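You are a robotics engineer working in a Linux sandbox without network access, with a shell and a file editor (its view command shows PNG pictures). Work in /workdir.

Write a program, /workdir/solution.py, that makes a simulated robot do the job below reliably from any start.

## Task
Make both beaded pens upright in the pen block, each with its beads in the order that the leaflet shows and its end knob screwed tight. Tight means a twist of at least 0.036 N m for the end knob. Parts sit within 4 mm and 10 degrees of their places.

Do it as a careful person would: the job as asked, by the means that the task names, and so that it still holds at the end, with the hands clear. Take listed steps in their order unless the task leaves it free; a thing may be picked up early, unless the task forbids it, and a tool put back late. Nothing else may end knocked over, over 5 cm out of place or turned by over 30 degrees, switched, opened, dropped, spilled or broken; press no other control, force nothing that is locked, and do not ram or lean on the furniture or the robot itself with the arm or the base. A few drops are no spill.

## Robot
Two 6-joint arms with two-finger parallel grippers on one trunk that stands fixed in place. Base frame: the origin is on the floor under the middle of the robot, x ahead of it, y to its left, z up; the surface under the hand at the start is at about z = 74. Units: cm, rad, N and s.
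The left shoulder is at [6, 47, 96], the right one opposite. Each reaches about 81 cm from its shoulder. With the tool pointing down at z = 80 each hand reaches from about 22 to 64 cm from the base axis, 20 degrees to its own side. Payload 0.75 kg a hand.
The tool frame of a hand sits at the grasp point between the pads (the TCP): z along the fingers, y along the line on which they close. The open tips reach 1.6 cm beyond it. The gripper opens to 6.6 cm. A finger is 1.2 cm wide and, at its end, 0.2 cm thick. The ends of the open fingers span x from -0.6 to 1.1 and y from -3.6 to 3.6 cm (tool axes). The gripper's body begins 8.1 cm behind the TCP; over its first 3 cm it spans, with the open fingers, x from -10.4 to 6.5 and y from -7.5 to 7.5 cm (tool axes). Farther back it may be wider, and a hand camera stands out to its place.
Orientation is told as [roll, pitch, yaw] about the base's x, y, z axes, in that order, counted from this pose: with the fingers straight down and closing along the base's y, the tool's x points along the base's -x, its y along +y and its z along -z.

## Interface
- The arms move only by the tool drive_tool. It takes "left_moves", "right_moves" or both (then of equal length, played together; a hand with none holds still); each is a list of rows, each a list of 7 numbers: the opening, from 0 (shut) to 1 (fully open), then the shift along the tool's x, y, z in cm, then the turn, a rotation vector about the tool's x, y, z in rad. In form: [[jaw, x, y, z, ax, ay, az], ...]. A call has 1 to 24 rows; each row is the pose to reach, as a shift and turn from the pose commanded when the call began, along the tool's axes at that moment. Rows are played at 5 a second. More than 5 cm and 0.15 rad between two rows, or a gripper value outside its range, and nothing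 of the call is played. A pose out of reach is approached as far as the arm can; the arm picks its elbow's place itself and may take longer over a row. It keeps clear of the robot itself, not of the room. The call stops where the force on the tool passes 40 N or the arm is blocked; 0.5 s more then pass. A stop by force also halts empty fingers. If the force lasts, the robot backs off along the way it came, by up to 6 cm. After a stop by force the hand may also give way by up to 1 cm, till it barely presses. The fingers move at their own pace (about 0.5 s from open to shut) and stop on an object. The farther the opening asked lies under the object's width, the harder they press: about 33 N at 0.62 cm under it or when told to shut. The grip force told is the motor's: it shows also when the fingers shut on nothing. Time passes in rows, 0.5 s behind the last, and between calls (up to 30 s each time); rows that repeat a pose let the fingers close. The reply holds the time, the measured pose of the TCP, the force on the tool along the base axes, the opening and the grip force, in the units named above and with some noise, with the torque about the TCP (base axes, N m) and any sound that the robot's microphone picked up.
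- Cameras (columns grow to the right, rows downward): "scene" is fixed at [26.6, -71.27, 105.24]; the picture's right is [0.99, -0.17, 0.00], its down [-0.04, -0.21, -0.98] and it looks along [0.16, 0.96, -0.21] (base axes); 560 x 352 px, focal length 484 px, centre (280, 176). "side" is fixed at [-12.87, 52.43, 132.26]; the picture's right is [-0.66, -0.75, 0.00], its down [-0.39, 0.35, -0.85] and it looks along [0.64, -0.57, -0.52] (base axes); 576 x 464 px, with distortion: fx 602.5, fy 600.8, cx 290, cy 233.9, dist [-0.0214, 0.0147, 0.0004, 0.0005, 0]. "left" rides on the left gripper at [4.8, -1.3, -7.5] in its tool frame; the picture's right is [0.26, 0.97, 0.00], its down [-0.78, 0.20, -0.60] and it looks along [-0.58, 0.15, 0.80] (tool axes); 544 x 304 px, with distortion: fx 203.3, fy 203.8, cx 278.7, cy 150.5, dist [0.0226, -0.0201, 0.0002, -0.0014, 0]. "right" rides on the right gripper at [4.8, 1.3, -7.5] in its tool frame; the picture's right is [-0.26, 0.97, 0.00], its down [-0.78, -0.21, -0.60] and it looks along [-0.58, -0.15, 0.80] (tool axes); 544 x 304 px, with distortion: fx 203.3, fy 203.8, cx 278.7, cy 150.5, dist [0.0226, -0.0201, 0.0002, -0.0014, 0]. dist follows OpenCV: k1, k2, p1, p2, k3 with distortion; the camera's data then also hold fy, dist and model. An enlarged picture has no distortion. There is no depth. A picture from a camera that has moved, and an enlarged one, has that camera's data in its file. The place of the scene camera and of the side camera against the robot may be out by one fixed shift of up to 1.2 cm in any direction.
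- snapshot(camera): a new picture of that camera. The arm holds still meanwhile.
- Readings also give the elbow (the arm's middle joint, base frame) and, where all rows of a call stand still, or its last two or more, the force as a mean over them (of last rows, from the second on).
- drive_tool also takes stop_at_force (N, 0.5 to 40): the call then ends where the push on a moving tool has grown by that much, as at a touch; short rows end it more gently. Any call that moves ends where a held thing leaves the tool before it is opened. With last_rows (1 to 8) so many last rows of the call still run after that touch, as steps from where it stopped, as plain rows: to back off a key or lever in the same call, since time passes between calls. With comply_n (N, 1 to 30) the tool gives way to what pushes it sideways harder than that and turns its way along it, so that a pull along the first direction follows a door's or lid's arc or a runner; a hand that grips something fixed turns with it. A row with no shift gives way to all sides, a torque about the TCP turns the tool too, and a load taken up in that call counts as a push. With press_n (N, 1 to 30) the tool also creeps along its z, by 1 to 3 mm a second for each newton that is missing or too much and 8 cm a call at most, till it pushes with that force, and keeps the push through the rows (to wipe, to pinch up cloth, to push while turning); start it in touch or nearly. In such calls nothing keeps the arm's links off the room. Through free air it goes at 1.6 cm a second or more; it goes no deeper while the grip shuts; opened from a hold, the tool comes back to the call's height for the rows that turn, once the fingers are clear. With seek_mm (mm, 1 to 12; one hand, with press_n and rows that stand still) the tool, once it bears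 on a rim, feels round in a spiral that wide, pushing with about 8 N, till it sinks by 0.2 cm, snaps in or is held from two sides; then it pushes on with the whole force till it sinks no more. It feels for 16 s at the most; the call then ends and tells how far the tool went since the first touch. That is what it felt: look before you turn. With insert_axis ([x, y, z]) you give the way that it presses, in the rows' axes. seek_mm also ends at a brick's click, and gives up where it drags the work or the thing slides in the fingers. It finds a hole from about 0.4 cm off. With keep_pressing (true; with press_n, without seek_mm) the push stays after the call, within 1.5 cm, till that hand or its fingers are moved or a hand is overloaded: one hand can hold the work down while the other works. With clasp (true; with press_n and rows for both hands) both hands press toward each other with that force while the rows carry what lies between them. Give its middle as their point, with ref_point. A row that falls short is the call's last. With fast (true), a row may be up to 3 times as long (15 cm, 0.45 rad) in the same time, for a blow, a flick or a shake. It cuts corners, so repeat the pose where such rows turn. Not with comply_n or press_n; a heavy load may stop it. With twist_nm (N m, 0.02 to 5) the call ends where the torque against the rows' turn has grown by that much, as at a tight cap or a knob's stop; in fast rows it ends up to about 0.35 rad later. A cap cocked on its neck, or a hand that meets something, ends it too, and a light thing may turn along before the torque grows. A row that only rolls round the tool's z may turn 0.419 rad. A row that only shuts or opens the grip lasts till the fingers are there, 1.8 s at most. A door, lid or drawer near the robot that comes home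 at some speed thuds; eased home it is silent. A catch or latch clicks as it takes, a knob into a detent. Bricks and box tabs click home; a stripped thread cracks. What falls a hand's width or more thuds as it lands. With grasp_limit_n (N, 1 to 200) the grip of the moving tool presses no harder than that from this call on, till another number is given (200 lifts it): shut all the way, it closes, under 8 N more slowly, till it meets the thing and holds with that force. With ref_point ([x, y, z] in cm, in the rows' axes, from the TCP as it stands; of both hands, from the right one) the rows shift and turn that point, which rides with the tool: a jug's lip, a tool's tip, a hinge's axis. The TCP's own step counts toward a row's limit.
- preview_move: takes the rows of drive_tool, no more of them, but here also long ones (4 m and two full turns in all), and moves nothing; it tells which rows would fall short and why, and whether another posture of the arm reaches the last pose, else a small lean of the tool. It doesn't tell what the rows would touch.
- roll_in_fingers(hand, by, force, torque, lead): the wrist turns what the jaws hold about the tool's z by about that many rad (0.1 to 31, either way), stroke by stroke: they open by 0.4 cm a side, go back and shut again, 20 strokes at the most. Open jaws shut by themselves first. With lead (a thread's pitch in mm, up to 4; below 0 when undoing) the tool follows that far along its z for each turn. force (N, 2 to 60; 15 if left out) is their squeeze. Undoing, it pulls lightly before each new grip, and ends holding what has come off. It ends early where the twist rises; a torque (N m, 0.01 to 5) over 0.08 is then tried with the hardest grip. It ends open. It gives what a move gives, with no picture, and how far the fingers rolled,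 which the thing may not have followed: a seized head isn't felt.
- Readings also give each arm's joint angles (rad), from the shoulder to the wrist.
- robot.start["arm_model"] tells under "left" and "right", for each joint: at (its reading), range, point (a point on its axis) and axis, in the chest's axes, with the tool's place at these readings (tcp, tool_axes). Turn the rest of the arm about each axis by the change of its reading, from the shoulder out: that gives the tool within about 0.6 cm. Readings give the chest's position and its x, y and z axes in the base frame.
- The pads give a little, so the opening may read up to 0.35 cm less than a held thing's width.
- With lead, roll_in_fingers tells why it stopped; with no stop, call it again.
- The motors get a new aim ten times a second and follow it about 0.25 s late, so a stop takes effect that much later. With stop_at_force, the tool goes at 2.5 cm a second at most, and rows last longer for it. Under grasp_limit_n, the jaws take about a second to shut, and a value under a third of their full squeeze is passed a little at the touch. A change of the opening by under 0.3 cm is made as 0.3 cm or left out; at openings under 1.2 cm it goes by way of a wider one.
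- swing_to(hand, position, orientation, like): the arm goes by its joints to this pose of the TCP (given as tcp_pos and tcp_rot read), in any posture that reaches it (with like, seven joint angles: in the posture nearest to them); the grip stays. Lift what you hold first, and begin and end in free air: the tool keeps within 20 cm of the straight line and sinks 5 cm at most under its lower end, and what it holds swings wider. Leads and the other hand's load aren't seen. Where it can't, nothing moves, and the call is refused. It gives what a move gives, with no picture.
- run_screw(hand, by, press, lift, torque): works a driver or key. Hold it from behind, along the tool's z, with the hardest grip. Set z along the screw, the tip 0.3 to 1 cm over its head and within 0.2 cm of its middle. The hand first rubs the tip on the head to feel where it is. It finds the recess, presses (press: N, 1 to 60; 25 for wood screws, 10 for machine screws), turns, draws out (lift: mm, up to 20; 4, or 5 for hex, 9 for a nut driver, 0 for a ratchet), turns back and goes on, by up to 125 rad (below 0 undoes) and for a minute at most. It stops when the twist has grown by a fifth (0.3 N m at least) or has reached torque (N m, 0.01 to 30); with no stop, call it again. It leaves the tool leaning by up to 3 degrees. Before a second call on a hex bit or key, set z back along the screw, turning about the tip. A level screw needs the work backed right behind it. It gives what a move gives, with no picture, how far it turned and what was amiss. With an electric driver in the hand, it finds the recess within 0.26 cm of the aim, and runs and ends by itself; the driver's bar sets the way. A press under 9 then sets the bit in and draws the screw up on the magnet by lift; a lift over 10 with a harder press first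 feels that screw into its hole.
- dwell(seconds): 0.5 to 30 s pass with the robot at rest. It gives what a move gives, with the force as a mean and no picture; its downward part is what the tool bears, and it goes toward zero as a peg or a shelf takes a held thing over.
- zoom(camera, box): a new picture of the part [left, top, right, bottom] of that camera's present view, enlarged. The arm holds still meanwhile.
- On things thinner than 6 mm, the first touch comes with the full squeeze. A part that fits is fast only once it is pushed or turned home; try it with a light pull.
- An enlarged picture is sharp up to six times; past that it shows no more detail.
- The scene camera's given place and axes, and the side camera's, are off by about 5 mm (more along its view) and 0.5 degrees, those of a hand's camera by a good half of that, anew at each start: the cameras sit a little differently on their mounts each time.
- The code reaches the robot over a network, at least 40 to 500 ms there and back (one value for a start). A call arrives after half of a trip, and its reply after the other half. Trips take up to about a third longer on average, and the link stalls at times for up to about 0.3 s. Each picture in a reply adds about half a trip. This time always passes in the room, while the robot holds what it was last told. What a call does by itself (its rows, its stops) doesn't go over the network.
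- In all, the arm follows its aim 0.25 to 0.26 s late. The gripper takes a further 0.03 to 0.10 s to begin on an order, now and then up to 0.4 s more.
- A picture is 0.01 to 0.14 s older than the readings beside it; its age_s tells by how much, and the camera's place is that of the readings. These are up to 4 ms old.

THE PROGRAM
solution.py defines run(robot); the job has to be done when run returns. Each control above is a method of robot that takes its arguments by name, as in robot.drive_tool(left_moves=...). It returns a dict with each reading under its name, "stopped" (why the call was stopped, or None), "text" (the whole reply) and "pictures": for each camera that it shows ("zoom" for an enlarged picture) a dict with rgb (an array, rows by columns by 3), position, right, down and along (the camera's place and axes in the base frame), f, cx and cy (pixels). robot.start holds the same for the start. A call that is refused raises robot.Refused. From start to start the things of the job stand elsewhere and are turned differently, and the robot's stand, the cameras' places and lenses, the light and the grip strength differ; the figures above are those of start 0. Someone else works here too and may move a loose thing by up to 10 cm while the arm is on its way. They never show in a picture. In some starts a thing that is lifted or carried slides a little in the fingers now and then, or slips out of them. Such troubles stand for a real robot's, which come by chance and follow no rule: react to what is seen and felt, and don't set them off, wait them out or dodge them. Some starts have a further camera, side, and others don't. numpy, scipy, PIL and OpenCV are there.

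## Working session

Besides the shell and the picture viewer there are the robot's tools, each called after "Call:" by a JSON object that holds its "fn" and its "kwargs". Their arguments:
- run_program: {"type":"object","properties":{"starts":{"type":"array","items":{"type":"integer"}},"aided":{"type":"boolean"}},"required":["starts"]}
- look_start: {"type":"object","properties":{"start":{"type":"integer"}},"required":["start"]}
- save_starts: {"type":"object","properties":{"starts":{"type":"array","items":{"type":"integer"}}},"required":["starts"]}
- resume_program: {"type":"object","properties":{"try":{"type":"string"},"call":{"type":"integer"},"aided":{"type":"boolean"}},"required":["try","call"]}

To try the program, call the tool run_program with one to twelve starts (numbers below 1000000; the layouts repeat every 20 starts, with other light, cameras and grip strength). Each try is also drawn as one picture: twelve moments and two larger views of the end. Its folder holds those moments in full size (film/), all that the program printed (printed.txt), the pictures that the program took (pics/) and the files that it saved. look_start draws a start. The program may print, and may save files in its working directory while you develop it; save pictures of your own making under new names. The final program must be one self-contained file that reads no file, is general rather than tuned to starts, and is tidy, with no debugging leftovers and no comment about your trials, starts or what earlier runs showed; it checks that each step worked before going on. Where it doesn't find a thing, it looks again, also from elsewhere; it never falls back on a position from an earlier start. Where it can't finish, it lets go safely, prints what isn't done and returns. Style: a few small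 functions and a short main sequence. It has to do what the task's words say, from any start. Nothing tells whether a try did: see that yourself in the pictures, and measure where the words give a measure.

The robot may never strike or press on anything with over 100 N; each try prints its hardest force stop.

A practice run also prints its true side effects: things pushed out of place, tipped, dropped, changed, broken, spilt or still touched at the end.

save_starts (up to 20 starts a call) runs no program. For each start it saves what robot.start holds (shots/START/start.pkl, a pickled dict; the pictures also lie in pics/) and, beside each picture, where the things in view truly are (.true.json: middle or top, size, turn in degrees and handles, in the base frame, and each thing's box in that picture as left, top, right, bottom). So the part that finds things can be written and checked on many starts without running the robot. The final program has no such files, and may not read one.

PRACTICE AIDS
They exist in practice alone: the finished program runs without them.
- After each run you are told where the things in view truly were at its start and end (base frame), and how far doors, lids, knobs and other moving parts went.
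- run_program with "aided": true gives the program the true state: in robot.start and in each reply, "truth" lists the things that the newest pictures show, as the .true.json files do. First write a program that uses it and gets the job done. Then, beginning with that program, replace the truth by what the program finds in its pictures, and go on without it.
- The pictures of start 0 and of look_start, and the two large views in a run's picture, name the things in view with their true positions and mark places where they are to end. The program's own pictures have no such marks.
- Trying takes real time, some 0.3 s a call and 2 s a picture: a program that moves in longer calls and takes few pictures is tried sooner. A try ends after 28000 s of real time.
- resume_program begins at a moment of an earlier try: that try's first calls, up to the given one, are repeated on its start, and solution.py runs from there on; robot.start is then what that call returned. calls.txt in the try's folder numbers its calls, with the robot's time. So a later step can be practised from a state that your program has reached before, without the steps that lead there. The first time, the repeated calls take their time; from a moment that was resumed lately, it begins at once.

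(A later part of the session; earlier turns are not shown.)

```bash
cd /workdir; cat dev/plan.py dev/log.py
```

```text
# ---------------------------------------------------------------- the things of the job

# The beads of each pen from the barrel up, as the leaflet shows them.
LEAFLET = {'pink': ['purple', 'gold', 'white', 'green', 'red'], 'teal': ['yellow', 'blue', 'orange', 'gold', 'pink']}
BLOCK_TOP, PEN_END, COLLAR, SUNK = 77.8, 8.15, .5, 3.2


class Thing:
    """A bead or a knob, with its centre and its axes, z along the bore."""

    def __init__(self, name, centre, axes=np.eye(3)):
        self.name, self.centre, self.axes = name, centre, axes

    def __str__(self):
        return 'knob' if self.name == 'knob' else f'{self.name} bead'

    def shape(self):
        return BEADS[self.name]

    def point(self, z):
        return self.centre + z * self.axes[:, 2]

    def pieces(self):
        """The corners of its convex pieces, in its own frame."""
        return [BEADS[self.name][0][0]]

    def footprint(self, margin=0.0):
        """How high it stands at each place of the table; 0 where it is not."""
        heights = np.zeros(CELLS.shape[:2], np.float32)
        for corners in sorted((self.centre + c @ self.axes.T for c in self.pieces()), key=lambda c: c[:, 2].max()):
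            cv2.fillConvexPoly(heights, cv2.convexHull(np.stack(cell(corners)[::-1], 1).astype(np.int32)), corners[:, 2].max())
        return cv2.dilate(heights, disc(margin))


class Block(Thing):
    def pieces(self):
        return [lattice([-7, 7], [-3.3, 3.3], [-3.8, 0])]

    def hole(self, pen):
        return self.centre + (4 if pen.name == 'pink' else -4) * self.axes[:, 0]

    def stand(self, pen):
        return self.hole(pen) + (PEN_END - SUNK) * UP


class Pen(Thing):
    """A pen, with z toward the end of its rod."""

    def __init__(self, name, centre, axes=np.eye(3), beads=()):
        super().__init__(name, centre, axes)
        self.beads, self.standing, self.capped, self.closed = list(beads), False, False, False

    def __str__(self):
        return f'{self.name} pen'

    def shape(self):
        low = SUNK - PEN_END if self.standing else -6.85
        barrel = [(lathe([(.56, a), (.56, b)], 16), self.name, weight, 0) for a, b, weight in ((low, -.1, 1), (low, low + 1, .5), (-1.1, -.1, .5))]
        return barrel + [(lathe([(.15, .6), (.15, 3)], 12), None, .3, 0)] * (not self.beads)

    def seat(self, count):
        """How far along the pen the bead of some number sits."""
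        return COLLAR + 2 * sum(HALF[name] for name in LEAFLET[self.name][:count]) + HALF[LEAFLET[self.name][count]]

    def pieces(self):
        shaft = [lathe([(.6 if z < 0 else .3, z), (.6 if z < 0 else .3, z + 1.63)], 8) for z in np.linspace(-PEN_END, PEN_END, 11)[:-1]]
        beads = [BEADS[name][0][0] + self.seat(k) * UP for k, name in enumerate(self.beads)]
        return shaft + beads + [KNOB[0][0] + 8.5 * UP] * self.capped


# ---------------------------------------------------------------- room to move

def hand_balls(opening):
    """Balls that fill a hand: x, y, z and radius in the tool's frame."""
    depth, across, side = lattice(np.arange(0, 8.6, .6), np.linspace(0, 1, 5), [-1, 1]).T
    flare = np.minimum(depth, 7.2)
    radius = .125 + .16 * flare
    low, high = -.2 - .4 * flare + radius, .85 + .36 * flare - radius
    fingers = np.stack([low + across * (high - low), side * (opening / 2 + radius), 1.58 - depth, radius - .1 * (depth < 2)], 1)
    return np.vstack([fingers, lattice([-1.5, 1.5], np.linspace(-6, 6, 7), [-9.6], [2]), lattice([4.8], [-1.3, 1.3], [-8.5], [2]),
                      lattice([-5, -8.4], [-.8, .8], [-10], [2.7]), lattice([0], [0], [-13, -16, -19, -22], [4.2])])


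def arm_balls(arm, q, opening, loaded):
    """The centres of balls that fill a hand, its load and its forearm in many postures, and their radii."""
    balls = hand_balls(opening)
    if loaded and arm.held:
        balls = np.vstack([balls, [(*arm.hold[0] + arm.hold[1] @ c.mean(0), .85 * norm(c - c.mean(0), axis=1).max()) for c in arm.held.pieces()]])
    place, axes = arm.pose(q)
    wrist = place - arm.links[2] * axes[..., 2]
    forearm = wrist[:, None] + np.linspace(.2, 1, 5)[:, None] * (arm.elbow(q) - wrist)[:, None]
    return np.hstack([place[:, None] + balls[:, :3] @ axes.transpose(0, 2, 1), forearm]), np.append(balls[:, 3], [4.5] * 5)


class Room:
    """The free space above a map of heights."""
    RINGS = np.array([0, .2, .4, .8, 1.4, 2.2, 3.2, 4.4, 6, 8])

    def __init__(self, heights):
        layers = [heights - np.float32(.2)]
        for step in np.diff(self.RINGS):
            layers.append(cv2.dilate(layers[-1], disc(step)))
        self.layers = np.dstack(layers)
        self.reaches = np.r_[0, (self.RINGS[1:] + self.RINGS[:-1]) / 2].astype(np.float32)

    def distance(self, points):
        above = points[..., 2:].astype(np.float32) - self.layers[cell(points)]
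        return np.where(above[..., 0] < 0, above[..., 0], np.hypot(self.reaches, np.maximum(above, 0)).min(-1))

    def tightness(self, arm, q, opening, margin=.35, loaded=False):
        """For many postures: 0 where the arm has room to spare, 1 where it touches something."""
        points, radii = arm_balls(arm, q, opening, loaded)
        wanted = margin + np.clip(.15 * (norm(points[0] - arm.pose(q[0])[0], axis=1) - 1.5), 0, 1.6)
        return (1 - (self.distance(points) - radii) / wanted).max(1).clip(0)

    def cost(self, arm, places, axes, opening, **options):
        """How awkward or tight it is to put the tool at many poses; endless where it cannot be done."""
        q = arm.joints_for(places, axes)
        cost, good = np.full(len(q), np.inf), np.isfinite(q[:, 0])
        if good.any():
            tight = self.tightness(arm, q[good], opening, **options)
            cost[good] = np.where(tight < 1, arm.strain(q[good]) + 5 * tight ** 2, np.inf)
        return cost


def travel(room, arm, goal, rest=1):
    """Moves an arm to some joint readings, by way of raised poses where the direct way is not clear."""
    def ways_out(q):
        place, axes = arm.pose(q)
        inward = unit((arm.shoulder - place) * [1, 1, 0])
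        vias = arm.joints_for(place + lattice([0, 5, 11, 18], [0, 8]) @ [UP, inward], axes)
        return np.vstack([q, vias[1:][np.isfinite(vias[1:, 0])]])

    def legs(starts, ends):
        path = starts[:, None, None] + np.linspace(0, 1, 17)[:, None] * (ends[None] - starts[:, None])[:, :, None]
        tight = room.tightness(arm, path.reshape(-1, 6), max(arm.opening, arm.width), 2.5, True).reshape(path.shape[:3])
        length = norm(np.diff(arm.pose(path)[0], axis=2), axis=3).sum(2) + 5 * np.abs(path[:, :, -1] - path[:, :, 0]).max(2)
        return length * (1 + 15 * (tight ** 2).mean(2)) + 1000 * (tight.max(2) - limit).clip(0) + 1e4 * (tight.max(2) > max(limit, 1))

    limit = max(.6, room.tightness(arm, np.array([arm.q, goal]), max(arm.opening, arm.width), 2.5, True).max() + .03)
    outs, ins = ways_out(arm.q), ways_out(goal)
    total = legs(outs[:1], outs).T + legs(outs, ins) + legs(ins, ins[:1]).T
    i, j = np.unravel_index(total.argmin(), total.shape)
    if not total[i, j] < 1e4:
        raise Trouble(f'the {arm.name} arm has no clear way')
    arm.follow([outs[i]] * 2 * int(i > 0) + [ins[j]] * 2 * int(j > 0) + [goal], rest=rest)


HEADINGS = np.arange(36) * np.pi / 18


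def attitudes(headings, leans):
    heading, lean = lattice(headings, leans).T
    return attitude(heading, lean), lean


def alike(rays, others):
    """How little some lines of sight add to others: most if they run together, least if they cross from above."""
    return 12 * (.75 - np.arccos((rays @ others.T).clip(-1, 1))).clip(0) ** 2 + 2 * np.cos(bearing(rays)[:, None] - bearing(others)) ** 2


def peek(room, arm, point, radius, others=(), slope=.5):
    """An enlarged picture of a point from a clear place, some way off the vertical and apart from other cameras' places."""
    axes = np.tile(attitudes(HEADINGS, np.arange(-.3, 1.3, .15))[0], (2, 1, 1))
    back = np.repeat([0, 6], len(axes) // 2) + 4.5 + 1.5 * radius
    places = point - np.einsum('nij,nj->ni', axes, np.stack([3.7 - .25 * back, np.full(len(back), -3 * arm.side), back], 1))
    rays = unit(places + axes @ arm.mount[0] - point)
    sight = room.distance(point + np.arange(2.5, 12)[:, None] * rays[:, None]).min(1)
    cost = (room.cost(arm, places, axes, max(arm.opening, arm.width), margin=2, loaded=True) + .15 * back + 4 * (np.arccos(rays[:, 2]) - slope) ** 2
            + 15 * (1.1 - sight).clip(0) + .3 * np.nan_to_num(np.abs(arm.joints_for(places, axes) - arm.q).max(1)))
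    if len(others):
        cost += alike(rays, unit(np.array(others) - point)).sum(1)
    elif np.isfinite(cost).any():
        cost += .9 * (alike(rays, rays) + cost).min(1)
    if not np.isfinite(cost.min()):
        raise Trouble(f'the {arm.name} arm cannot look at {point.round(1)}')
    travel(room, arm, arm.joints_for(places[cost.argmin()], axes[cost.argmin()]), rest=3)
    return arm.look(point, radius)


# ---------------------------------------------------------------- the bench

# x, y (toward the arm's own side), z, heading (toward the other side), lean
LOOKOUTS = [(30, 16, 104, .0, .0), (30, 22, 98, -.7, .1), (40, 22, 104, -.3, -.15), (45, 20, 93, .3, .55), (42, 14, 104, 1.3, .0),
            (42, 6, 92, .9, .5), (36, 2, 100, .1, .25), (34, -4, 94, .7, .6), (28, 0, 104, .9, .1), (27, 6, 92, -.2, .3),
            (27, 14, 90, .8, .75), (24, 14, 102, .4, -.1)]
PARK = (24, 36, 104, .3, 0)


class Bench:
    """The two arms and what stands on the table."""

    def __init__(self, robot):
        self.arms = []
        self.arms += [Arm(robot, name, self.arms) for name in ('left', 'right')]
        self.fixed = np.where(CELLS[..., 0] < 17.4, 84.5, TABLE).astype(np.float32)     # at first, the robot's own body
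        self.things, self.pens, self.loose, self.block, self.mat = [], [], [], None, None
        self.holder = None      # the arm that holds a pen still for the other

    def room(self, without=(), more=()):
        absent = [*without, *(arm.held for arm in self.arms)]
        maps = [self.fixed] + [thing.footprint() for thing in [*self.things, *more] if thing not in absent]
        if self.holder:
            maps.append(np.zeros_like(self.fixed))
            points, radii = arm_balls(self.holder, self.holder.q[None], self.holder.width, True)
            for point, radius in sorted(zip(points[0], radii), key=lambda b: b[0][2] + b[1]):
                cv2.circle(maps[-1], [int(i) for i in cell(point)[::-1]], int(radius / CELL), point[2] + radius, -1)
        return Room(np.maximum.reduce(maps))

    def next_part(self, pen):
        name = (LEAFLET[pen.name] + ['knob'])[len(pen.beads)]
        return next(part for part in self.loose if part.name == name)

    def used_up(self, part):
        self.things.remove(part)
        self.loose.remove(part)

    def finished_pens(self):
        return [Pen(pen.name, self.block.stand(pen), beads=LEAFLET[pen.name]) for pen in self.pens]

    def move_block(self, centre, axes):
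        self.block.centre, self.block.axes = centre, axes @ about(2, np.pi * (axes[:, 0] @ self.block.axes[:, 0] < 0))
        for pen in self.pens:
            if pen.standing:
                pen.centre, pen.axes = self.block.stand(pen), np.eye(3)

    def lookout(self, arm, x, y, z, heading, lean):
        return arm.joints_for(np.array([x, arm.side * y, z], float), attitude(-arm.side * heading, lean))

    def park(self, *arms):
        for arm in arms:
            if np.abs(arm.q - self.lookout(arm, *PARK)).max() > .1:
                travel(self.room(), arm, self.lookout(arm, *PARK))

    def use(self, arm):
        """Gets the other arm out of the way, unless it holds a pen for this one."""
        self.park(*(other for other in self.arms if other not in (arm, self.holder)))
        return arm

    def survey(self):
        """Pictures of the table from all the lookouts that are clear."""
        views, room = [], self.room()
        for arm in self.arms:
            for x, y, z, heading, lean in LOOKOUTS:
                for q in (self.lookout(arm, x, y, z + lift, heading, lean) for lift in (0, 8)):
                    if np.isfinite(q[0]) and room.tightness(arm, q[None], arm.opening, 2.5)[0] < .3:
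                        travel(room, self.use(arm), q, rest=3)
                        views.append(arm.look())
                        break
        return views

    def find_block(self, views):
        score, centre, axes = find_oblong(coloured(views, 'white', BLOCK_TOP - .1), 14, 6.6, (-4, 4))
        if score < .3:
            raise Trouble('the pen block is not to be seen')
        return np.append(centre, BLOCK_TOP), axes @ about(2, np.pi * (axes[1, 0] < 0))

    def find_pen(self, views, name):
        """A pen that lies on its rest or on the table, taken to point away from the robot."""
        score, barrel, axes, z = max(((*find_oblong(coloured(views, name, z), 6.7, 1.0), z) for z in (TABLE + 2.2, TABLE + .6)), key=lambda f: f[0])
        if score < .4:
            raise Trouble(f'the {name} pen is not to be seen')
        axes = axes @ about(2, np.pi * (axes[0, 0] < 0)) @ about(1, -np.pi / 2)
        return np.append(barrel, z) + 3.5 * axes[:, 2], axes

    def find_loose(self, views, name, apart_from):
        taken = np.maximum.reduce([thing.footprint(.3 if thing is self.block else .7) for thing in apart_from])
        return find_spots(views, name, (taken == 0) & (XS[:, None] > self.front) & (self.fixed < TABLE + 3), self.mat)

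    def take_stock(self, views, points):
        """Finds the things of the job, and maps all else."""
        ground = mosaic(views, TABLE)
        tint = np.log(ground[..., ::2] + 10) - np.log(ground[..., 1:2] + 10)
        middle = (slice(*np.searchsorted(XS, [32, 60])), slice(*np.searchsorted(YS, [-10, 20])))
        self.mat = (np.abs(tint - np.median(tint[middle], (0, 1))).max(2) < .06).astype(np.float32)
        self.front = XS[np.argmax(self.mat[:, middle[1]].mean(1) > .6)]
        self.block = Block('block', *self.find_block(views))
        self.pens = [Pen(name, *self.find_pen(views, name)) for name in LEAFLET]
        self.things = [self.block, *self.pens]
        self.fixed = np.maximum(self.fixed, slopes(points[points[:, 2] > TABLE + 4.5]))
        for name in 'purple green red blue pink orange yellow gold gold white knob knob'.split():
            spots = self.find_loose(views, name, self.things)
            self.loose.append(Thing(name, spots[0] if spots else np.array([XS[0], 0, TABLE])))
            self.things.append(self.loose[-1])
        self.map_rest(views, ground)

    def map_rest(self, views, ground):
        """Adds to the fixed heights the bead board with its pegs, and whatever else stands up from the table."""
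        wood = coloured(views, 'wood', BOARD)
        _, centre, axes = find_oblong(wood, 25, 10.4)
        local = np.abs((CELLS - centre) @ axes[:2, :2])
        pegs = np.min([norm(local - (along, 2.6), axis=2) for along in (0, 5, 10)], 0) < .25
        near = np.maximum.reduce([thing.footprint(4 if thing in self.pens else 2) for thing in self.things]) > 0
        hull = np.where(near | (local < (14, 6.7)).all(2) | (XS[:, None] < self.front + 1.5), TABLE, carve(views, ground))
        low = np.where((local < (12.5, 5.2)).all(2) | (cv2.erode(wood, disc(.4)) > .6) & (XS[:, None] > self.front), BOARD + .9 * pegs, TABLE)
        self.fixed = np.maximum.reduce([self.fixed, hull, low]).astype(np.float32)

# ======== development harness (not part of the final program)
import pickle, time, traceback
np.set_printoptions(precision=2,suppress=True,linewidth=200)
class Rec:
    def __init__(s,r,n=0): s.r,s.n,s.start,s.Refused,s.t=r,n,r.start,r.Refused,0
    def __getattr__(s,k):
        f=getattr(s.r,k)
        def g(**kw):
            s.n+=1;r=f(**kw);s.t=r.get('time',s.t)
            for key in r:
                if ('sound' in key or 'heard' in key) and r[key]: P('SOUND',r[key])
            if r.get('stopped'): P('STOP',r['stopped'])
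            if 'truth' in r and 'pictures' in r and r['pictures']: TRUTH[:]=r['truth']
            return r
        return g
TRUTH=[];ROBOT=[None];OUT=open('log.txt','w');SHOWN=[];KEEP=[]
def P(*a): print(f'{ROBOT[0].n:4d}',*a,file=OUT,flush=True)
class Pk(pickle.Pickler):
    def persistent_id(s,o):
        if isinstance(o,Rec): return 'robot'
        if isinstance(o,type) and globals().get(o.__name__) is o and o.__module__==__name__: return 'class '+o.__name__
def save(name,state):
    with open(f'ck_{name}.pkl','wb') as f: Pk(f,2).dump((ROBOT[0].n,state))
def load(robot,path):
    class U(pickle.Unpickler):
        def persistent_load(s,k): return robot if k=='robot' else globals()[k[6:]]
    robot.n,state=U(open(path,'rb')).load();return state
def dump(v): return dict(arm=v.arm.name,q=v.q,jpg=cv2.imencode('.jpg',v.rgb,[1,97])[1],matrix=v.matrix,dist=v.dist,place=v.place,axes=v.axes,f=v.f,width=v.width)
def draw(v,part,c,R):
    im=v.rgb.copy()
    for corners,colour,w,face in part:
        if face and face*R[:,2]@unit(v.place-c)<.15: continue
        for x in outlines(v.project(c+corners@R.T).astype(np.float32)[None])[0][0]: cv2.circle(im,tuple(np.clip(x*16,-1e6,1e6).astype(int).tolist()),20,(0,0,255),-1,cv2.LINE_AA,4)
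    return im
LAST=[];RECENT=[]
def hook(name,after=None,before=None):
    owner=Arm if hasattr(Arm,name) else Bench if hasattr(Bench,name) else None
    f=getattr(owner,name) if owner else globals()[name]
    def g(*a,**k):
        if before: before(*a,**k)
        r=None
        try:
            r=f(*a,**k);return r
        finally:
            if after: after(r,*a,**k)
    setattr(owner,name,g) if owner else globals().__setitem__(name,g)
def note_fit(r,views,part,c,R,*a):
    if r: LAST.append((views,part,r,c,R))
def shown(label,pose=None,part=None):
    if not LAST: return ''
    views=LAST[-1][0];views,p,(c,R,s),c0,R0=max([l for l in LAST if l[0] is views or l[0][0] is views[0] and len(l[0])==len(views)],key=lambda l:l[2][2]);LAST.clear()
    if pose is not None: c,R=pose[:2]
    p=part or p;S=scores(views,p,c,R);k=len(SHOWN);KEEP.append((k,label,[dump(v) for v in views],c0,R0,c,R))
    for v,x in zip(views,S):
        im=cv2.resize(draw(v,p,c,R),(326,182),interpolation=cv2.INTER_AREA);cv2.putText(im,f'{len(SHOWN)} {label} {x:.2f}',(3,14),0,.45,(255,0,0),1,cv2.LINE_AA);SHOWN.append(im)
    return f'#{k} {label} {c} moved {c-c0} tilt {np.degrees(np.arccos(np.clip(R[2,2],-1,1))):.0f} sc {S}'
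def flush():
    pickle.dump(KEEP,open('keep.pkl','wb'))
    for k in range(0,len(SHOWN),30):
        T=SHOWN[k:k+30]
        while len(T)%5: T.append(T[0]*0)
        cv2.imwrite(f'sheet{k//30}.jpg',np.vstack([np.hstack(T[i:i+5]) for i in range(0,len(T),5)])[...,::-1])
def info(a):
    r=a.reply;n=a.name;p,R=a.pose();return f"{n[0]} {p} lean {np.arccos(np.clip(-R[2,2],-1,1)):.2f} w {a.width} F {np.array(r[n+'_ft_force'])}"
def loose(r,views,name,c):
    s=shown(name,r,BEADS[name]);P(' ',s,'body',scores(views,BEADS[name][:1],*r))
HOLD=[None]
def held(r,arm):
    P(' ',shown('held').split(' [')[0],'hold',arm.hold[0],'was',HOLD[0][0],'turned %.1f'%np.degrees(np.arccos(min(1,arm.hold[1][:,2]@HOLD[0][1][:,2]))),'sc',SHOWNSC(),'w',arm.width)
def SHOWNSC():
    k,l,V,c0,R0,c,R=KEEP[-1];return LASTSC[0]
LASTSC=[0]
hook('fit',lambda r,*a:(note_fit(r,*a),r and LASTSC.__setitem__(0,round(max(l[2][2] for l in LAST[-2:]),2))))
hook('fit_loose',loose);hook('check_hold',held,lambda arm:(HOLD.__setitem__(0,arm.hold),LAST and P(' ',shown('fit'))))
for _n in ('examine_pen','find_hole','check_standing','hover_over_rod','check_through'): hook(_n,lambda r,*a,_n=_n:P(' ',shown(_n)))
hook('grip',lambda r,a,o,*f:o==0 and P('  grip',info(a)))
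hook('release',None,lambda a,o:P('  release',a.held,a.carried()[0],info(a)))
STEPS=[]
def sunk(r,a,point,goal,**k):
    P('  sunk',r,a.held,'n',len(STEPS),*(' '.join('%.1f'%x for x in s) +' |' for s in STEPS[-4:]),*(['end',-a.miss(point,goal)*10,'f %.1f'%a.bearing_down()]));GOAL[0]=None
GOAL=[None]
hook('sink',sunk,lambda a,p,g,**k:(STEPS.clear(),GOAL.__setitem__(0,(p,g))))
hook('shift',None,lambda a,*x,**k:GOAL[0] and STEPS.append([*-a.miss(*GOAL[0])*10,a.bearing_down()]))
def rel(t,h): return ((t.carried()[0] if t.held else t.pose()[0]+t.pose()[1]@KNOB_PAD)-h.carried()[0])@h.carried()[1]
hook('stays_on',lambda r,t:P('  stays',r,t.pose()[0],t.width,BENCH[0].holder.carried()[0]),lambda t:P('  pull',rel(t,BENCH[0].holder),t.pose()[0],BENCH[0].holder.carried()[0]))
hook('filled',lambda r,v,t:P(' ',shown('seat'),'filled %.2f'%r))
hook('pick',lambda r,b,a,t,place,*x:P('  picked',t,a.hold and a.hold[0]))
hook('roll',lambda r,a,*x,**k:'twist_nm' in k and P('  roll',r,'q5 %.2f'%a.q[5],rel(a,BENCH[0].holder),'w',a.width,'M',a.reply['left_moment'][2],a.reply['right_moment'][2]))
hook('measure_end',lambda r,h,p,z:P(' ',shown('end'),'pen tilt',r[:2,2]))
hook('choose_for_closing',lambda r,*a:r and P('  holder',r[0].name,r[3]))
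hook('survey',lambda r,*a:P('survey',r and len(r)))
ABORT=[99]
def recovering(*a):
    P('RECOVER',traceback.format_exc().strip().split('\n')[-1]);ABORT[0]-=1
    if ABORT[0]<0: raise ValueError('abort')
hook('recover',None,recovering)
BENCH=[None];STEP=[0];SKIP=[0];UNTIL=[999]
_attempt=attempt
def attempt(step,bench,*things):
    STEP[0]+=1
    if STEP[0]>UNTIL[0]: raise Trouble('until')
    if STEP[0]<SKIP[0]: return
    if step is not bring_forward:
        P(f'== {STEP[0]} t={ROBOT[0].t:.0f}',step.__name__,*things);save(str(STEP[0]),bench)
    try: return _attempt(step,bench,*things)
    finally:
        if LAST: P(' ',shown('end'))
_run=run;RESUME=None
def run(robot):
    global calibrate
    robot=ROBOT[0]=Rec(robot);made=Bench.__init__
    def init(self,r):
        if RESUME:
            self.__dict__=load(robot,RESUME).__dict__;SKIP[0]=int(RESUME.split('_')[-1][:-4]);STEP[0]=12-len(self.loose)
            for a in self.arms: a.pair=self.arms
            for p in self.pens: p.__dict__.setdefault('capped',False)
            self.survey=lambda:(self.__dict__.pop('survey'),[])[1];self.take_stock=lambda *a:self.__dict__.pop('take_stock')
        else: made(self,r)
        BENCH[0]=self
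    if RESUME: calibrate=lambda *a:0
    Bench.__init__=init
    try: _run(robot)
    except Exception:
        P(traceback.format_exc());print(traceback.format_exc()[-600:])
    finally:
        P('END t=%.0f cpu %.0f'%(robot.t,time.process_time()));flush();robot.snapshot(camera='scene')
```

```bash
cd /workdir; cat dev/x_servo.py; cat dev/ed.py dev/tiles.py dev/k.py dev/py; cat dev/an7.py
```

```text
def learn(arm,before,gain):
    lag,moved=arm.q-arm.aim,arm.q-before
    stuck=np.clip(arm.sag,lag-arm.PLAY,lag+arm.PLAY)
    arm.sag+=np.where(np.abs(moved)>.0012,gain*(lag+np.sign(moved)*arm.PLAY-arm.sag),stuck-arm.sag)
def nudge(arm,point,goal):
    place,axes=arm.read_pose(arm.aim);miss=arm.miss(point,goal);before=arm.q
    ways=lattice(np.linspace(-.6,.6,25),np.linspace(-.6,.6,25),np.linspace(-.4,.4,5))
    aims=arm.read_joints(place+miss+ways,axes)
    doubt=np.random.default_rng(0).standard_normal((3,1,6))*.2*arm.PLAY
    mid=aims+arm.sag+np.vstack([doubt,-doubt])
    p,A=arm.pose(np.clip(arm.q,mid-arm.PLAY,mid+arm.PLAY))
    cost=(((p+A@point-goal)*[1,1,.3])**2).sum(2).mean(0)+.003*(ways**2).sum(1)
    arm.play([aims[cost.argmin()]]*2);learn(arm,before,.7)
def run(robot):
    robot=ROBOT[0]=Rec(robot);B=Bench(robot);D=[];rng=np.random.default_rng(int(abs(robot.start['left_tcp_pos'][0])*100))
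    k=int(rng.integers(2));arm=B.arms[k];B.park(B.arms[1-k]);point=np.array([.3,0,1.2]);Q=[]
    play=arm.play
    def spy(*a,**k):
        play(*a,**k);Q.append((arm.aim.copy(),arm.q.copy(),arm.sag.copy()))
    arm.play=spy
    for trial in range(26):
        var=trial%2
        while True:
            goal=np.array([rng.uniform(38,58),arm.side*rng.uniform(-8,12),94]);lean=rng.choice([0,.3,.45,.6,.75]);R=attitude(bearing(goal-arm.shoulder)+rng.uniform(-.5,.5),lean)
            q=arm.joints_for(goal+[*rng.uniform(-.6,.6,2),2]-R@point,R);q0=arm.joints_for(goal+[*rng.uniform(-6,6,2),6]-R@point,attitude(bearing(goal-arm.shoulder)+rng.uniform(-1,1),lean+.2))
            if np.isfinite(q[0]+q0[0]) and arm.strain(q)<1.5: break
        arm.follow([q0],touching=True);arm.follow([q],rest=3)
        Z=about(2,arm.q[0]);T=[];where=lambda:(arm.pose()[0]+arm.pose()[1]@point-goal)@Z
        T.append(where());arm.follow([arm.reach(goal+1.3*UP-R@point,R)],pace=1);n=len(Q)
        for k in range(30):
            e=where();T.append(e);h=e[2]
            if h<-.25: break
            down=np.clip(.5*h,.2,.5)
            if var==0: arm.shift(Z@np.array([-.7*e[0],-.7*e[1],-down]))
            else: nudge(arm,point,goal+(h-down)*UP)
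        D.append(dict(var=var,T=np.array(T),q=arm.q,lean=lean,sag=arm.sag.copy(),Q=np.array(Q[n-1:]),arm=arm.name))
    pickle.dump(D,open('servo.pkl','wb'))
import sys
def sub(f,a,b,n=1):
    p=f'/workdir/dev/{f}.py';s=open(p).read()
    assert s.count(a)>=1,(f,a)
    assert n!=1 or s.count(a)==1,(f,a,s.count(a))
    open(p,'w').write(s.replace(a,b))
def between(f,a,z,b):
    p=f'/workdir/dev/{f}.py';s=open(p).read();i=s.index(a);j=s.index(z,i+1) if z else len(s)
    open(p,'w').write(s[:i]+b+s[j:])
import sys,cv2,numpy as np
# usage: _v.py out run:k0-k1 ...   tiles from sheets
T=[]
for a in sys.argv[1:]:
    run,r=a.split(':')
    for part in r.split(','):
        lo,hi=(list(map(int,part.split('-')))*2)[:2] if '-' in part else (int(part),)*2
        for k in range(lo,hi+1):
            im=cv2.imread(f'/workdir/runs/{run}/sheet{k//30}.jpg');i,j=divmod(k%30,5);T.append(im[i*182:(i+1)*182,j*326:(j+1)*326])
while len(T)%4:T.append(T[0]*0)
cv2.imwrite('/workdir/v/t.jpg',np.vstack([np.hstack(T[i:i+4]) for i in range(0,len(T),4)]))
# helpers to look at keep.pkl
import os;os.environ['PARTS']='core vis map plan act'
exec(open('/workdir/dev/off.py').read())
def und(d):
    v=View.__new__(View);v.__dict__.update(d);v.cache={};v.rgb=cv2.imdecode(d['jpg'],1);return v
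def keep(run):
    return {k:(label,[und(d) for d in V],c0,R0,c,R) for k,label,V,c0,R0,c,R in pickle.load(open(f'/workdir/runs/{run}/keep.pkl','rb'))}
def crop(v,im,c,r=1.2,size=400):
    p=v.project(c)[0];h=int(r*v.f/norm(c-v.place));M=np.array([[size/2/h,0,size/2-p[0]*size/2/h],[0,size/2/h,size/2-p[1]*size/2/h]])
    return cv2.warpAffine(im,M,(size,size),flags=cv2.INTER_CUBIC),M
def show(v,part,c,R,r=1.2,size=400,at=None,label=None):
    im,M=crop(v,v.rgb,c if at is None else at,r,size)
    for corners,colour,w,face in part:
        if face and face*R[:,2]@unit(v.place-c)<.15: continue
        for x in outlines(v.project(c+corners@R.T).astype(np.float32)[None])[0][0]: cv2.circle(im,tuple(np.clip((M@[*x,1])*16,-1e6,1e6).astype(int).tolist()),16,(255,0,255),-1,cv2.LINE_AA,4)
    if label: cv2.putText(im,label,(3,14),0,.45,(255,0,0),1,cv2.LINE_AA)
    return im
def grid(ims,path,cols=4):
    ims=list(ims)
    while len(ims)%cols: ims.append(ims[0]*0)
    cv2.imwrite(path,np.vstack([np.hstack(ims[i:i+cols]) for i in range(0,len(ims),cols)])[...,::-1])
#!/bin/bash
cd /workdir; OMP_NUM_THREADS=1 PYTHONDONTWRITEBYTECODE=1 PYTHONPATH=$PYTHONPATH:/workdir:/workdir/dev exec python "$@"
import re,sys,glob,numpy as np
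for f in sorted(sum([glob.glob(f'/workdir/runs/{p}/log.txt') for p in sys.argv[1:]],[])):
    L=open(f).read().split('\n');print(f.split('/')[-2])
    for i,l in enumerate(L):
        if 'sunk' in l and ' bead' in l and 'hover' in L[i-1]:
            S=[list(map(float,s.split())) for s in l.split(' n ')[1].split(' ',1)[1].split('|')[:-1]]
            e=list(map(float,re.search(r'end \[(.*?)\]',l).group(1).split()));S=np.array([s[:3] for s in S]+[e])
            k=np.argmax(S[:,2]<6.5) if (S[:,2]<6.5).any() else len(S)
            if 0<k<len(S): t=(S[k-1,2]-6.5)/(S[k-1,2]-S[k,2]);c=S[k-1]+(S[k]-S[k-1])*t
            else: c=S[np.argmax(S[:,2]<8)]
            hold=re.search(r'hold \[(.*?)\] was \[(.*?)\] turned (\S+)',L[i-2]);lean=re.search(r'(\w) \[.*lean (\S+)',L[i+2])
            thr=re.search(r'sc \[(.*?)\]',L[i+1]) if 'through' in L[i+1] else None
            print('  ',l.split()[2][0],l.split()[3].ljust(7),'%4.1f %4.1f |%.1f|'%(c[0],c[1],np.hypot(*c[:2])),'x',hold.group(1).split()[0],'turn',hold.group(3),'rod',re.search(r'\[(.*?)\]',L[i-1]).group(1).split()[:3],lean.groups() if lean else '','thr',thr and thr.group(1),'FAIL' if 'RECOVER' in L[i+3] else '')
```

```bash
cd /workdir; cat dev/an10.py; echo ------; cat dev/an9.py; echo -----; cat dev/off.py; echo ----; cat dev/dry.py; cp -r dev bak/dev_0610
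```

```text
from k import *
import glob
np.set_printoptions(precision=2,suppress=True,linewidth=200)
D={}
for run in sorted(glob.glob('/workdir/runs/042_*')+glob.glob('/workdir/runs/033_*')):
    run=run.split('/')[-1];K=keep(run);name=None;last=None
    for k,(label,V,c0,R0,c,R) in K.items():
        if label in BEADS: name=label
        if label=='held' and last in BEADS:
            v=V[0];ray=unit(c0-v.place);side=unit(np.cross(UP,ray));up=np.cross(ray,side)
            c,R,s=fit([v],BEADS[name],c0,R0,.08,[.025,.025,.25]);c2,R2,s2=fit([v],BEADS[name],c0,R0,.08,[.1,.1,.25])
            t=np.degrees(turn_of(R@R0.T));t2=np.degrees(turn_of(R2@R0.T))
            kind={'purple':'round','red':'round','blue':'round','pink':'round','white':'large','orange':'large','green':'facet','yellow':'facet'}.get(name,name)
            D.setdefault(kind,[]).append([np.degrees(np.arccos(abs(ray@R0[:,2]))),t@side,t2@side,t2@unit(ray*[1,1,0]),*((c-c0)*10@np.array([side,up,ray]).T),s])
        last=label
for k,v in D.items():
    v=np.array(v);v=v[np.argsort(v[:,0])];print(k,len(v),'obl, pitch, pitch free, roll, side, up, ray, score')
    for h in np.array_split(v,3 if len(v)>8 else 1): print('   mean',h.mean(0),' sd',h.std(0))
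------
from k import *
import glob
np.set_printoptions(precision=2,suppress=True,linewidth=200)
BARE=[(lathe([(.15,-.3),(.15,.3)],12),None,1,0)]
pos=[];neg=[]
for run in sorted(glob.glob('/workdir/runs/042_*')+glob.glob('/workdir/runs/033_*')):
    run=run.split('/')[-1];K=keep(run);name=None;n=0
    for k,(label,V,c0,R0,c,R) in K.items():
        if label in BEADS: name=label
        if label=='seat':
            v=V[0];s=scores(V,BEADS[name][:1],c,R)[0];b=fit(V,BARE,c,R,[.1,.1,0],0)[2];pos.append((name,s,b))
            if c[2]<88:
                for nm in ('white','gold','red'):
                    p=c+(HALF[name]+HALF[nm])*R[:,2];c2,R2,s=fit(V,BEADS[nm][:1],p,R,[.25,.25,.1],[.03,.03,.5]);neg.append((nm,s,fit(V,BARE,p,R,[.1,.1,0],0)[2],filled(v,Thing(nm,c2,R2))))
for nm in sorted({p[0] for p in pos}): print('pos',nm,' '.join('%.2f/%.2f'%p[1:] for p in pos if p[0]==nm))
for nm in sorted({p[0] for p in neg}):
    a=np.array([p[1:] for p in neg if p[0]==nm]);print('neg',nm,len(a),'outline',np.percentile(a[:,0],[50,90,100]),'rod',np.percentile(a[:,1],[0,10,50]),'filled',np.percentile(a[:,2],[50,90,100]),'diff',np.percentile(a[:,0]-a[:,1],[50,90,100]))
-----
import sys,pickle,glob,time,os
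for _f in os.environ.get('PARTS','core vis').split():
    if os.path.exists(f'/workdir/dev/{_f}.py'): exec(compile(open(f'/workdir/dev/{_f}.py').read(),_f,'exec'))
from sheet import *
np.set_printoptions(precision=2,suppress=True,linewidth=200)
class Fake: pass
def undump(d):
    v=View.__new__(View);v.__dict__.update(d);v.cache={};return v
def draw(v,part,c,R,im=None,col=(255,0,255)):
    im=v.rgb.copy() if im is None else im
    for corners,colour,w,face in part:
        if face and face*R[:,2]@unit(v.place-c)<.15: continue
        p=v.project(c+corners@R.T).astype(np.float32)
        pts,_=outlines(p[None]);
        for x in pts[0]: cv2.circle(im,tuple(np.clip(x*16,-1e6,1e6).astype(int).tolist()),16,col,-1,cv2.LINE_AA,4)
    return im
def groups(f):
    L=pickle.load(open(f,'rb'));G={}
    for t,d in L['close']: G.setdefault(tuple(t['centre']),(t,[]))[1].append(undump(d))
    return list(G.values())
import json,warnings;warnings.simplefilter('ignore')
def logfile(s): return [f for f in sorted(glob.glob(f'/workdir/runs/*_start{s}/log.pkl')) if f.split('/')[3][:3] in('008','009','027','028')][-1]
def layout(s):
    L=pickle.load(open(logfile(s),'rb'));T={}
    for f in glob.glob(f'/workdir/shots/{s}/pics/*.true.json'):
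        for t in json.load(open(f))['things']: T[tuple(t['centre'])]=t
    return [undump(d) for d in L['views']],list(T.values()),L
----
# kinematic dry run with stubbed vision: checks the planner's logic
import os;os.environ['PARTS']='core vis map plan act'
exec(open('/workdir/dev/off.py').read())
import traceback
class V0: pass
def play(self,aims,**o):
    aims=list(aims);N[0]+=1+len(aims)//25;N[2]+=len(aims);self.aim=aims[-1].copy();self.q=self.aim.copy()
    if 'twist_nm' in o:
        TW[0]+=1
        if TW[0]%9 in(8,0): self.reply=dict(self.reply,stopped='twist');raise Stopped('twist')
    self.reply={self.name+'_width':self.opening or 1.1,'stopped':None}
def look(self,point=None,radius=None):
    N[0]+=1;N[1]+=1;v=V0();v.q=self.q;v.place=self.camera_pose(self.q)[0];return v
Arm.play,Arm.look,Arm.PLAY=play,look,np.zeros(6)
fit=lambda views,part,c,R,*a:(c,R,1.)
def fit_loose(views,name,c):
    p=min(B.loose,key=lambda p:norm(p.centre-c));return c,TRUE.pop(id(p),np.eye(3))
scores=lambda views,*a:np.ones(len(views))
def wrapf(n,f):
    g=globals()[n]
    def h(*a,**k):
        r=g(*a,**k);row.append(f(a,r));return r
    globals()[n]=h
wrapf('put_down',lambda a,r:f'put({a[1].name[0]})');wrapf('lay_down',lambda a,r:f'LAY');wrapf('pick',lambda a,r:a[1].name[0]+':'+a[2].name[:3])
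wrapf('choose_for_closing',lambda a,r:f'[hold {r[0].name[0]} {"" if r[3] is None else r[3].round()}]')
for s in map(int,sys.argv[1:]):
    B=pickle.load(open(f'/tmp/bench{s}.pkl','rb'));B.holder=None;V,T,L=layout(s);t0=time.time();row=[];N=[0,0,0];TW=[0];TRUE={}
    off=(B.block.centre-[t for t in T if t['name']=='pen block'][0]['centre'])*[1,1,0]
    for p in B.loose:
        t=min(T,key=lambda t:norm((p.centre-off-t['centre'])[:2]));p.centre=np.append(p.centre[:2],t['centre'][2]);TRUE[id(p)]=about(2,np.radians(t['yaw']+90))@about(1,np.radians(min(t['tilt'],180-t['tilt'])))
    for a in B.arms: a.q=B.lookout(a,*PARK);a.aim=a.q.copy()
    B.survey=lambda:[];B.take_stock=lambda *a:0;calibrate=lambda *a:0
    def attempt(step,*a): step(*a)
    try: build(B)
    except Exception as e: row.append('FAIL '+str(e)+' @'+' '.join(f.name for f in traceback.extract_tb(e.__traceback__)[2:]))
    print(s,' '.join(row),N,round(time.time()-t0),flush=True)
```

```bash
cd /workdir; tail -75 runs/042_start15/log.txt | cut -c1-230
```

```text
 547   pull [0.09 0.01 8.56] [39.85 -8.03 93.26] [39.68 -7.84 83.48]
 548   grip r [39.83 -8.04 93.26] lean 0.02 w 1.22 F [0.5 0.1 0.6]
 549 STOP stopped in row 5 (right hand): the held thing left the tool; the commanded pose is now the measured one
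 550   stays True [39.77 -8.   96.28] 0.0 [39.63 -7.95 83.7 ]
 556   #95 end [39.76 -8.02 92.22] moved [ 0.04  0.07 -0.12] tilt 1 sc [0.94 1.22] pen tilt [ 0.02 -0.01]
 561   sunk True None n 4 0.3 -0.2 18.2 -0.5 | -0.1 -0.4 11.6 -0.0 | 0.9 0.3 6.3 -1.3 | 0.1 -0.2 1.8 -0.9 | end [-0.14  0.06 -0.27] f -0.6
 562   grip r [39.71 -8.05 93.36] lean 0.02 w 1.2 F [-0.7 -0.2  3. ]
 564   roll False q5 2.69 [-0.01 -0.05  8.39] w 1.2 M -0.03 0.01
 570   grip r [39.81 -7.96 93.23] lean 0.03 w 1.2 F [ -9.5 -10.4  -0.4]
 572   roll False q5 2.69 [0.03 0.26 8.38] w 1.15 M 0.05 0.04
 581   grip r [39.78 -7.97 92.91] lean 0.03 w 1.15 F [ 0.6  1.3 -0.3]
 583   roll False q5 2.69 [0.   0.07 8.02] w 1.15 M -0.03 -0.02
 589   grip r [39.61 -8.17 92.88] lean 0.04 w 1.18 F [ 8.2 10.7  0.2]
 591   roll False q5 2.69 [-0.   -0.12  7.91] w 1.15 M 0.02 0.02
 601   grip r [39.54 -8.11 92.89] lean 0.03 w 1.2 F [7.4 7.7 0.6]
 603   roll False q5 2.69 [-0.07 -0.07  7.9 ] w 1.15 M -0.01 -0.02
 608   grip r [39.56 -8.13 93.4 ] lean 0.03 w 1.18 F [-5.4 -6.9  0.6]
 610   roll False q5 2.69 [-0.02 -0.07  8.37] w 1.15 M -0.02 0.02
 614   grip r [39.78 -8.08 93.52] lean 0.03 w 1.2 F [6.2 7.6 1.9]
 615 STOP stopped in row 5 (right hand): the torque grew by the amount asked; the commanded pose is now the measured one
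 615   roll True q5 -1.39 [ 0.16 -0.14  8.49] w 1.18 M -0.06 -0.03
 619   grip r [39.73 -8.08 93.52] lean 0.03 w 1.15 F [-5.4 -5.8 -0.7]
 620 STOP stopped in row 3 (right hand): the torque grew by the amount asked; the commanded pose is now the measured one
 620   roll True q5 0.26 [-0.09 -0.03  8.5 ] w 1.15 M 0.04 -0.04
 628   #97 find_hole [57.71 -2.67 77.86] moved [ 0.34 -0.11 -0.03] tilt 0 sc [0.91 0.87]
 629   #99 held hold [-1.45  0.03  0.2 ] was [-1.4  -0.01  0.24] turned 0.6 sc 1.0 w 1.06
 631   #100 held hold [-1.45  0.03  0.21] was [-1.45  0.03  0.2 ] turned 0.4 sc 1.07 w 1.06
 653   sunk False pink pen n 21 0.8 -0.8 2.0 2.4 | 0.8 -0.9 1.9 3.3 | 0.7 -0.8 2.0 3.0 | 0.9 -0.8 2.0 3.9 | end [ 1.01 -0.93  1.99] f 5.3
 653   release pink pen [57.53 -2.55 82.86] l [57.06 -2.32 81.49] lean 1.35 w 1.06 F [ 1.2  0.6 10.9]
 656   #101 check_standing [57.42 -2.61 82.86] moved [-0.29  0.07  0.05] tilt 0 sc [1.05]
 656 == 27 t=1107 close teal pen
 656   holder right [40.    8.   84.31]
 660   #102 knob [46.24  9.68 74.77] moved [0.1  0.02 0.08] tilt 1 sc [0.84 0.61] body [0.25 0.23]
 666   sunk True None n 3 0.2 -0.3 15.9 -0.3 | -0.3 -0.1 9.7 -0.7 | -0.8 0.5 3.6 -0.5 | end [-1.43  0.97  0.07] f -0.7
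 667   grip l [46.11  9.76 76.11] lean 0.00 w 1.2 F [-9.3  8.6  2.3]
 668   picked knob [0.15 0.   1.34]
 681   grip r [50.52 -7.87 81.52] lean 1.35 w 1.06 F [-7.3 -3.9  6.8]
 682   #104 fit [50.78 -7.36 82.78] moved [-0.33 -0.16 -0.03] tilt 5 sc [0.79 0.73]
 683   #106 held hold [-1.49  0.01  0.18] was [-1.36  0.    0.28] turned 0.5 sc 0.79 w 1.03
 686   #107 held hold [-1.46  0.    0.19] was [-1.49  0.01  0.18] turned 0.2 sc 0.83 w 1.06
 691   #108 held hold [0.15 0.03 1.32] was [0.15 0.   1.34] turned 1.7 sc 0.59 w 1.2
 691   #109 hover_over_rod [40.12  7.89 91.81] moved [-0.    0.   -0.07] tilt 2 sc [0.65 0.63]
 691    pen tilt [-0.01  0.03]
 697   sunk True knob n 5 -0.9 -1.1 14.7 -1.6 | -1.3 -0.4 8.4 -0.3 | -0.3 -1.3 6.3 0.5 | -0.1 -1.8 4.1 1.4 | end [-0.76 -1.43  1.09] f 1.6
 699   pull [0.04 0.16 8.63] [40.06  8.12 93.03] [40.1   7.58 83.09]
 700   grip l [40.06  8.13 93.02] lean 0.03 w 1.18 F [-0.1 -0.4  3.7]
 701 STOP stopped in row 6 (left hand): the held thing left the tool; the commanded pose is now the measured one
 702   stays True [40.05  8.19 96.08] 0.0 [40.12  7.88 83.84]
 708   #111 end [40.13  8.2  92.59] moved [0.12 0.13 0.1 ] tilt 1 sc [0.51 0.88] pen tilt [-0.    0.03]
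 717   sunk True None n 8 -0.5 0.4 1.6 -5.1 | -0.4 0.2 1.6 -4.7 | -0.2 -0.0 1.7 -3.4 | 0.7 -0.7 1.5 -3.8 | end [-0.07  0.29 -2.52] f -3.7
 718   grip l [40.11  8.33 93.53] lean 0.05 w 1.15 F [ 3.9 -4.3  2.5]
 720   roll False q5 2.70 [-0.    0.12  8.21] w 1.15 M 0.02 0.02
 724   grip l [40.09  8.43 93.54] lean 0.04 w 1.18 F [-1.3  1.3 -0.3]
 726   roll False q5 2.69 [-0.03  0.07  8.22] w 1.18 M 0.05 0.01
 730   grip l [40.11  8.34 93.58] lean 0.05 w 1.2 F [ 5.5 -4.5  1.9]
 732   roll False q5 2.70 [0.04 0.06 8.22] w 1.18 M 0.06 0.03
 736   grip l [40.11  8.44 93.53] lean 0.04 w 1.22 F [ 2.7 -3.5  0.7]
 738   roll False q5 2.70 [0.08 0.08 8.21] w 1.2 M 0.04 0.03
 742   grip l [40.07  8.42 93.56] lean 0.04 w 1.2 F [ 1.7 -3.5  0.8]
 744   roll False q5 2.69 [0.09 0.07 8.19] w 1.2 M 0.03 0.02
 748   grip l [40.11  8.43 93.54] lean 0.04 w 1.22 F [ 2.7 -3.2  1.5]
 750   roll False q5 2.69 [0.07 0.11 8.2 ] w 1.2 M 0.04 -0.07
 755   grip l [40.15  8.3  93.75] lean 0.05 w 1.2 F [-2.2  1.5  0.2]
 756 STOP stopped in row 7 (left hand): the torque grew by the amount asked; the commanded pose is now the measured one
 756   roll True q5 -0.67 [0.03 0.08 8.53] w 1.18 M 0.01 0.01
 761   grip l [40.15  8.09 93.79] lean 0.05 w 1.15 F [-0.2  0.9  2.1]
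 762 STOP stopped in row 3 (left hand): the torque grew by the amount asked; the commanded pose is now the measured one
 762   roll True q5 0.25 [ 0.02 -0.15  8.45] w 1.15 M -0.07 0.01
 769   #113 find_hole [50.91 -6.91 77.85] moved [-0.2   0.29 -0.02] tilt 0 sc [0.88 0.9 ]
 770   #115 held hold [-1.43  0.02  0.21] was [-1.37  0.02  0.25] turned 0.1 sc 0.92 w 1.06
 773   #116 held hold [-1.45  0.02  0.19] was [-1.43  0.02  0.21] turned 0.8 sc 0.81 w 1.06
 791   sunk False teal pen n 17 0.2 1.9 2.1 3.7 | 0.2 2.0 2.0 3.7 | 0.3 2.2 2.0 4.6 | 0.4 2.2 2.0 4.9 | end [0.51 2.38 1.92] f 6.1
 791   release teal pen [50.9  -6.96 82.83] r [50.74 -7.49 81.48] lean 1.32 w 1.06 F [-5.6 -0.8 14.1]
 794   #117 check_standing [50.76 -6.97 82.85] moved [-0.16 -0.13  0.05] tilt 1 sc [1.05]
 796 END t=1367 cpu 90
```

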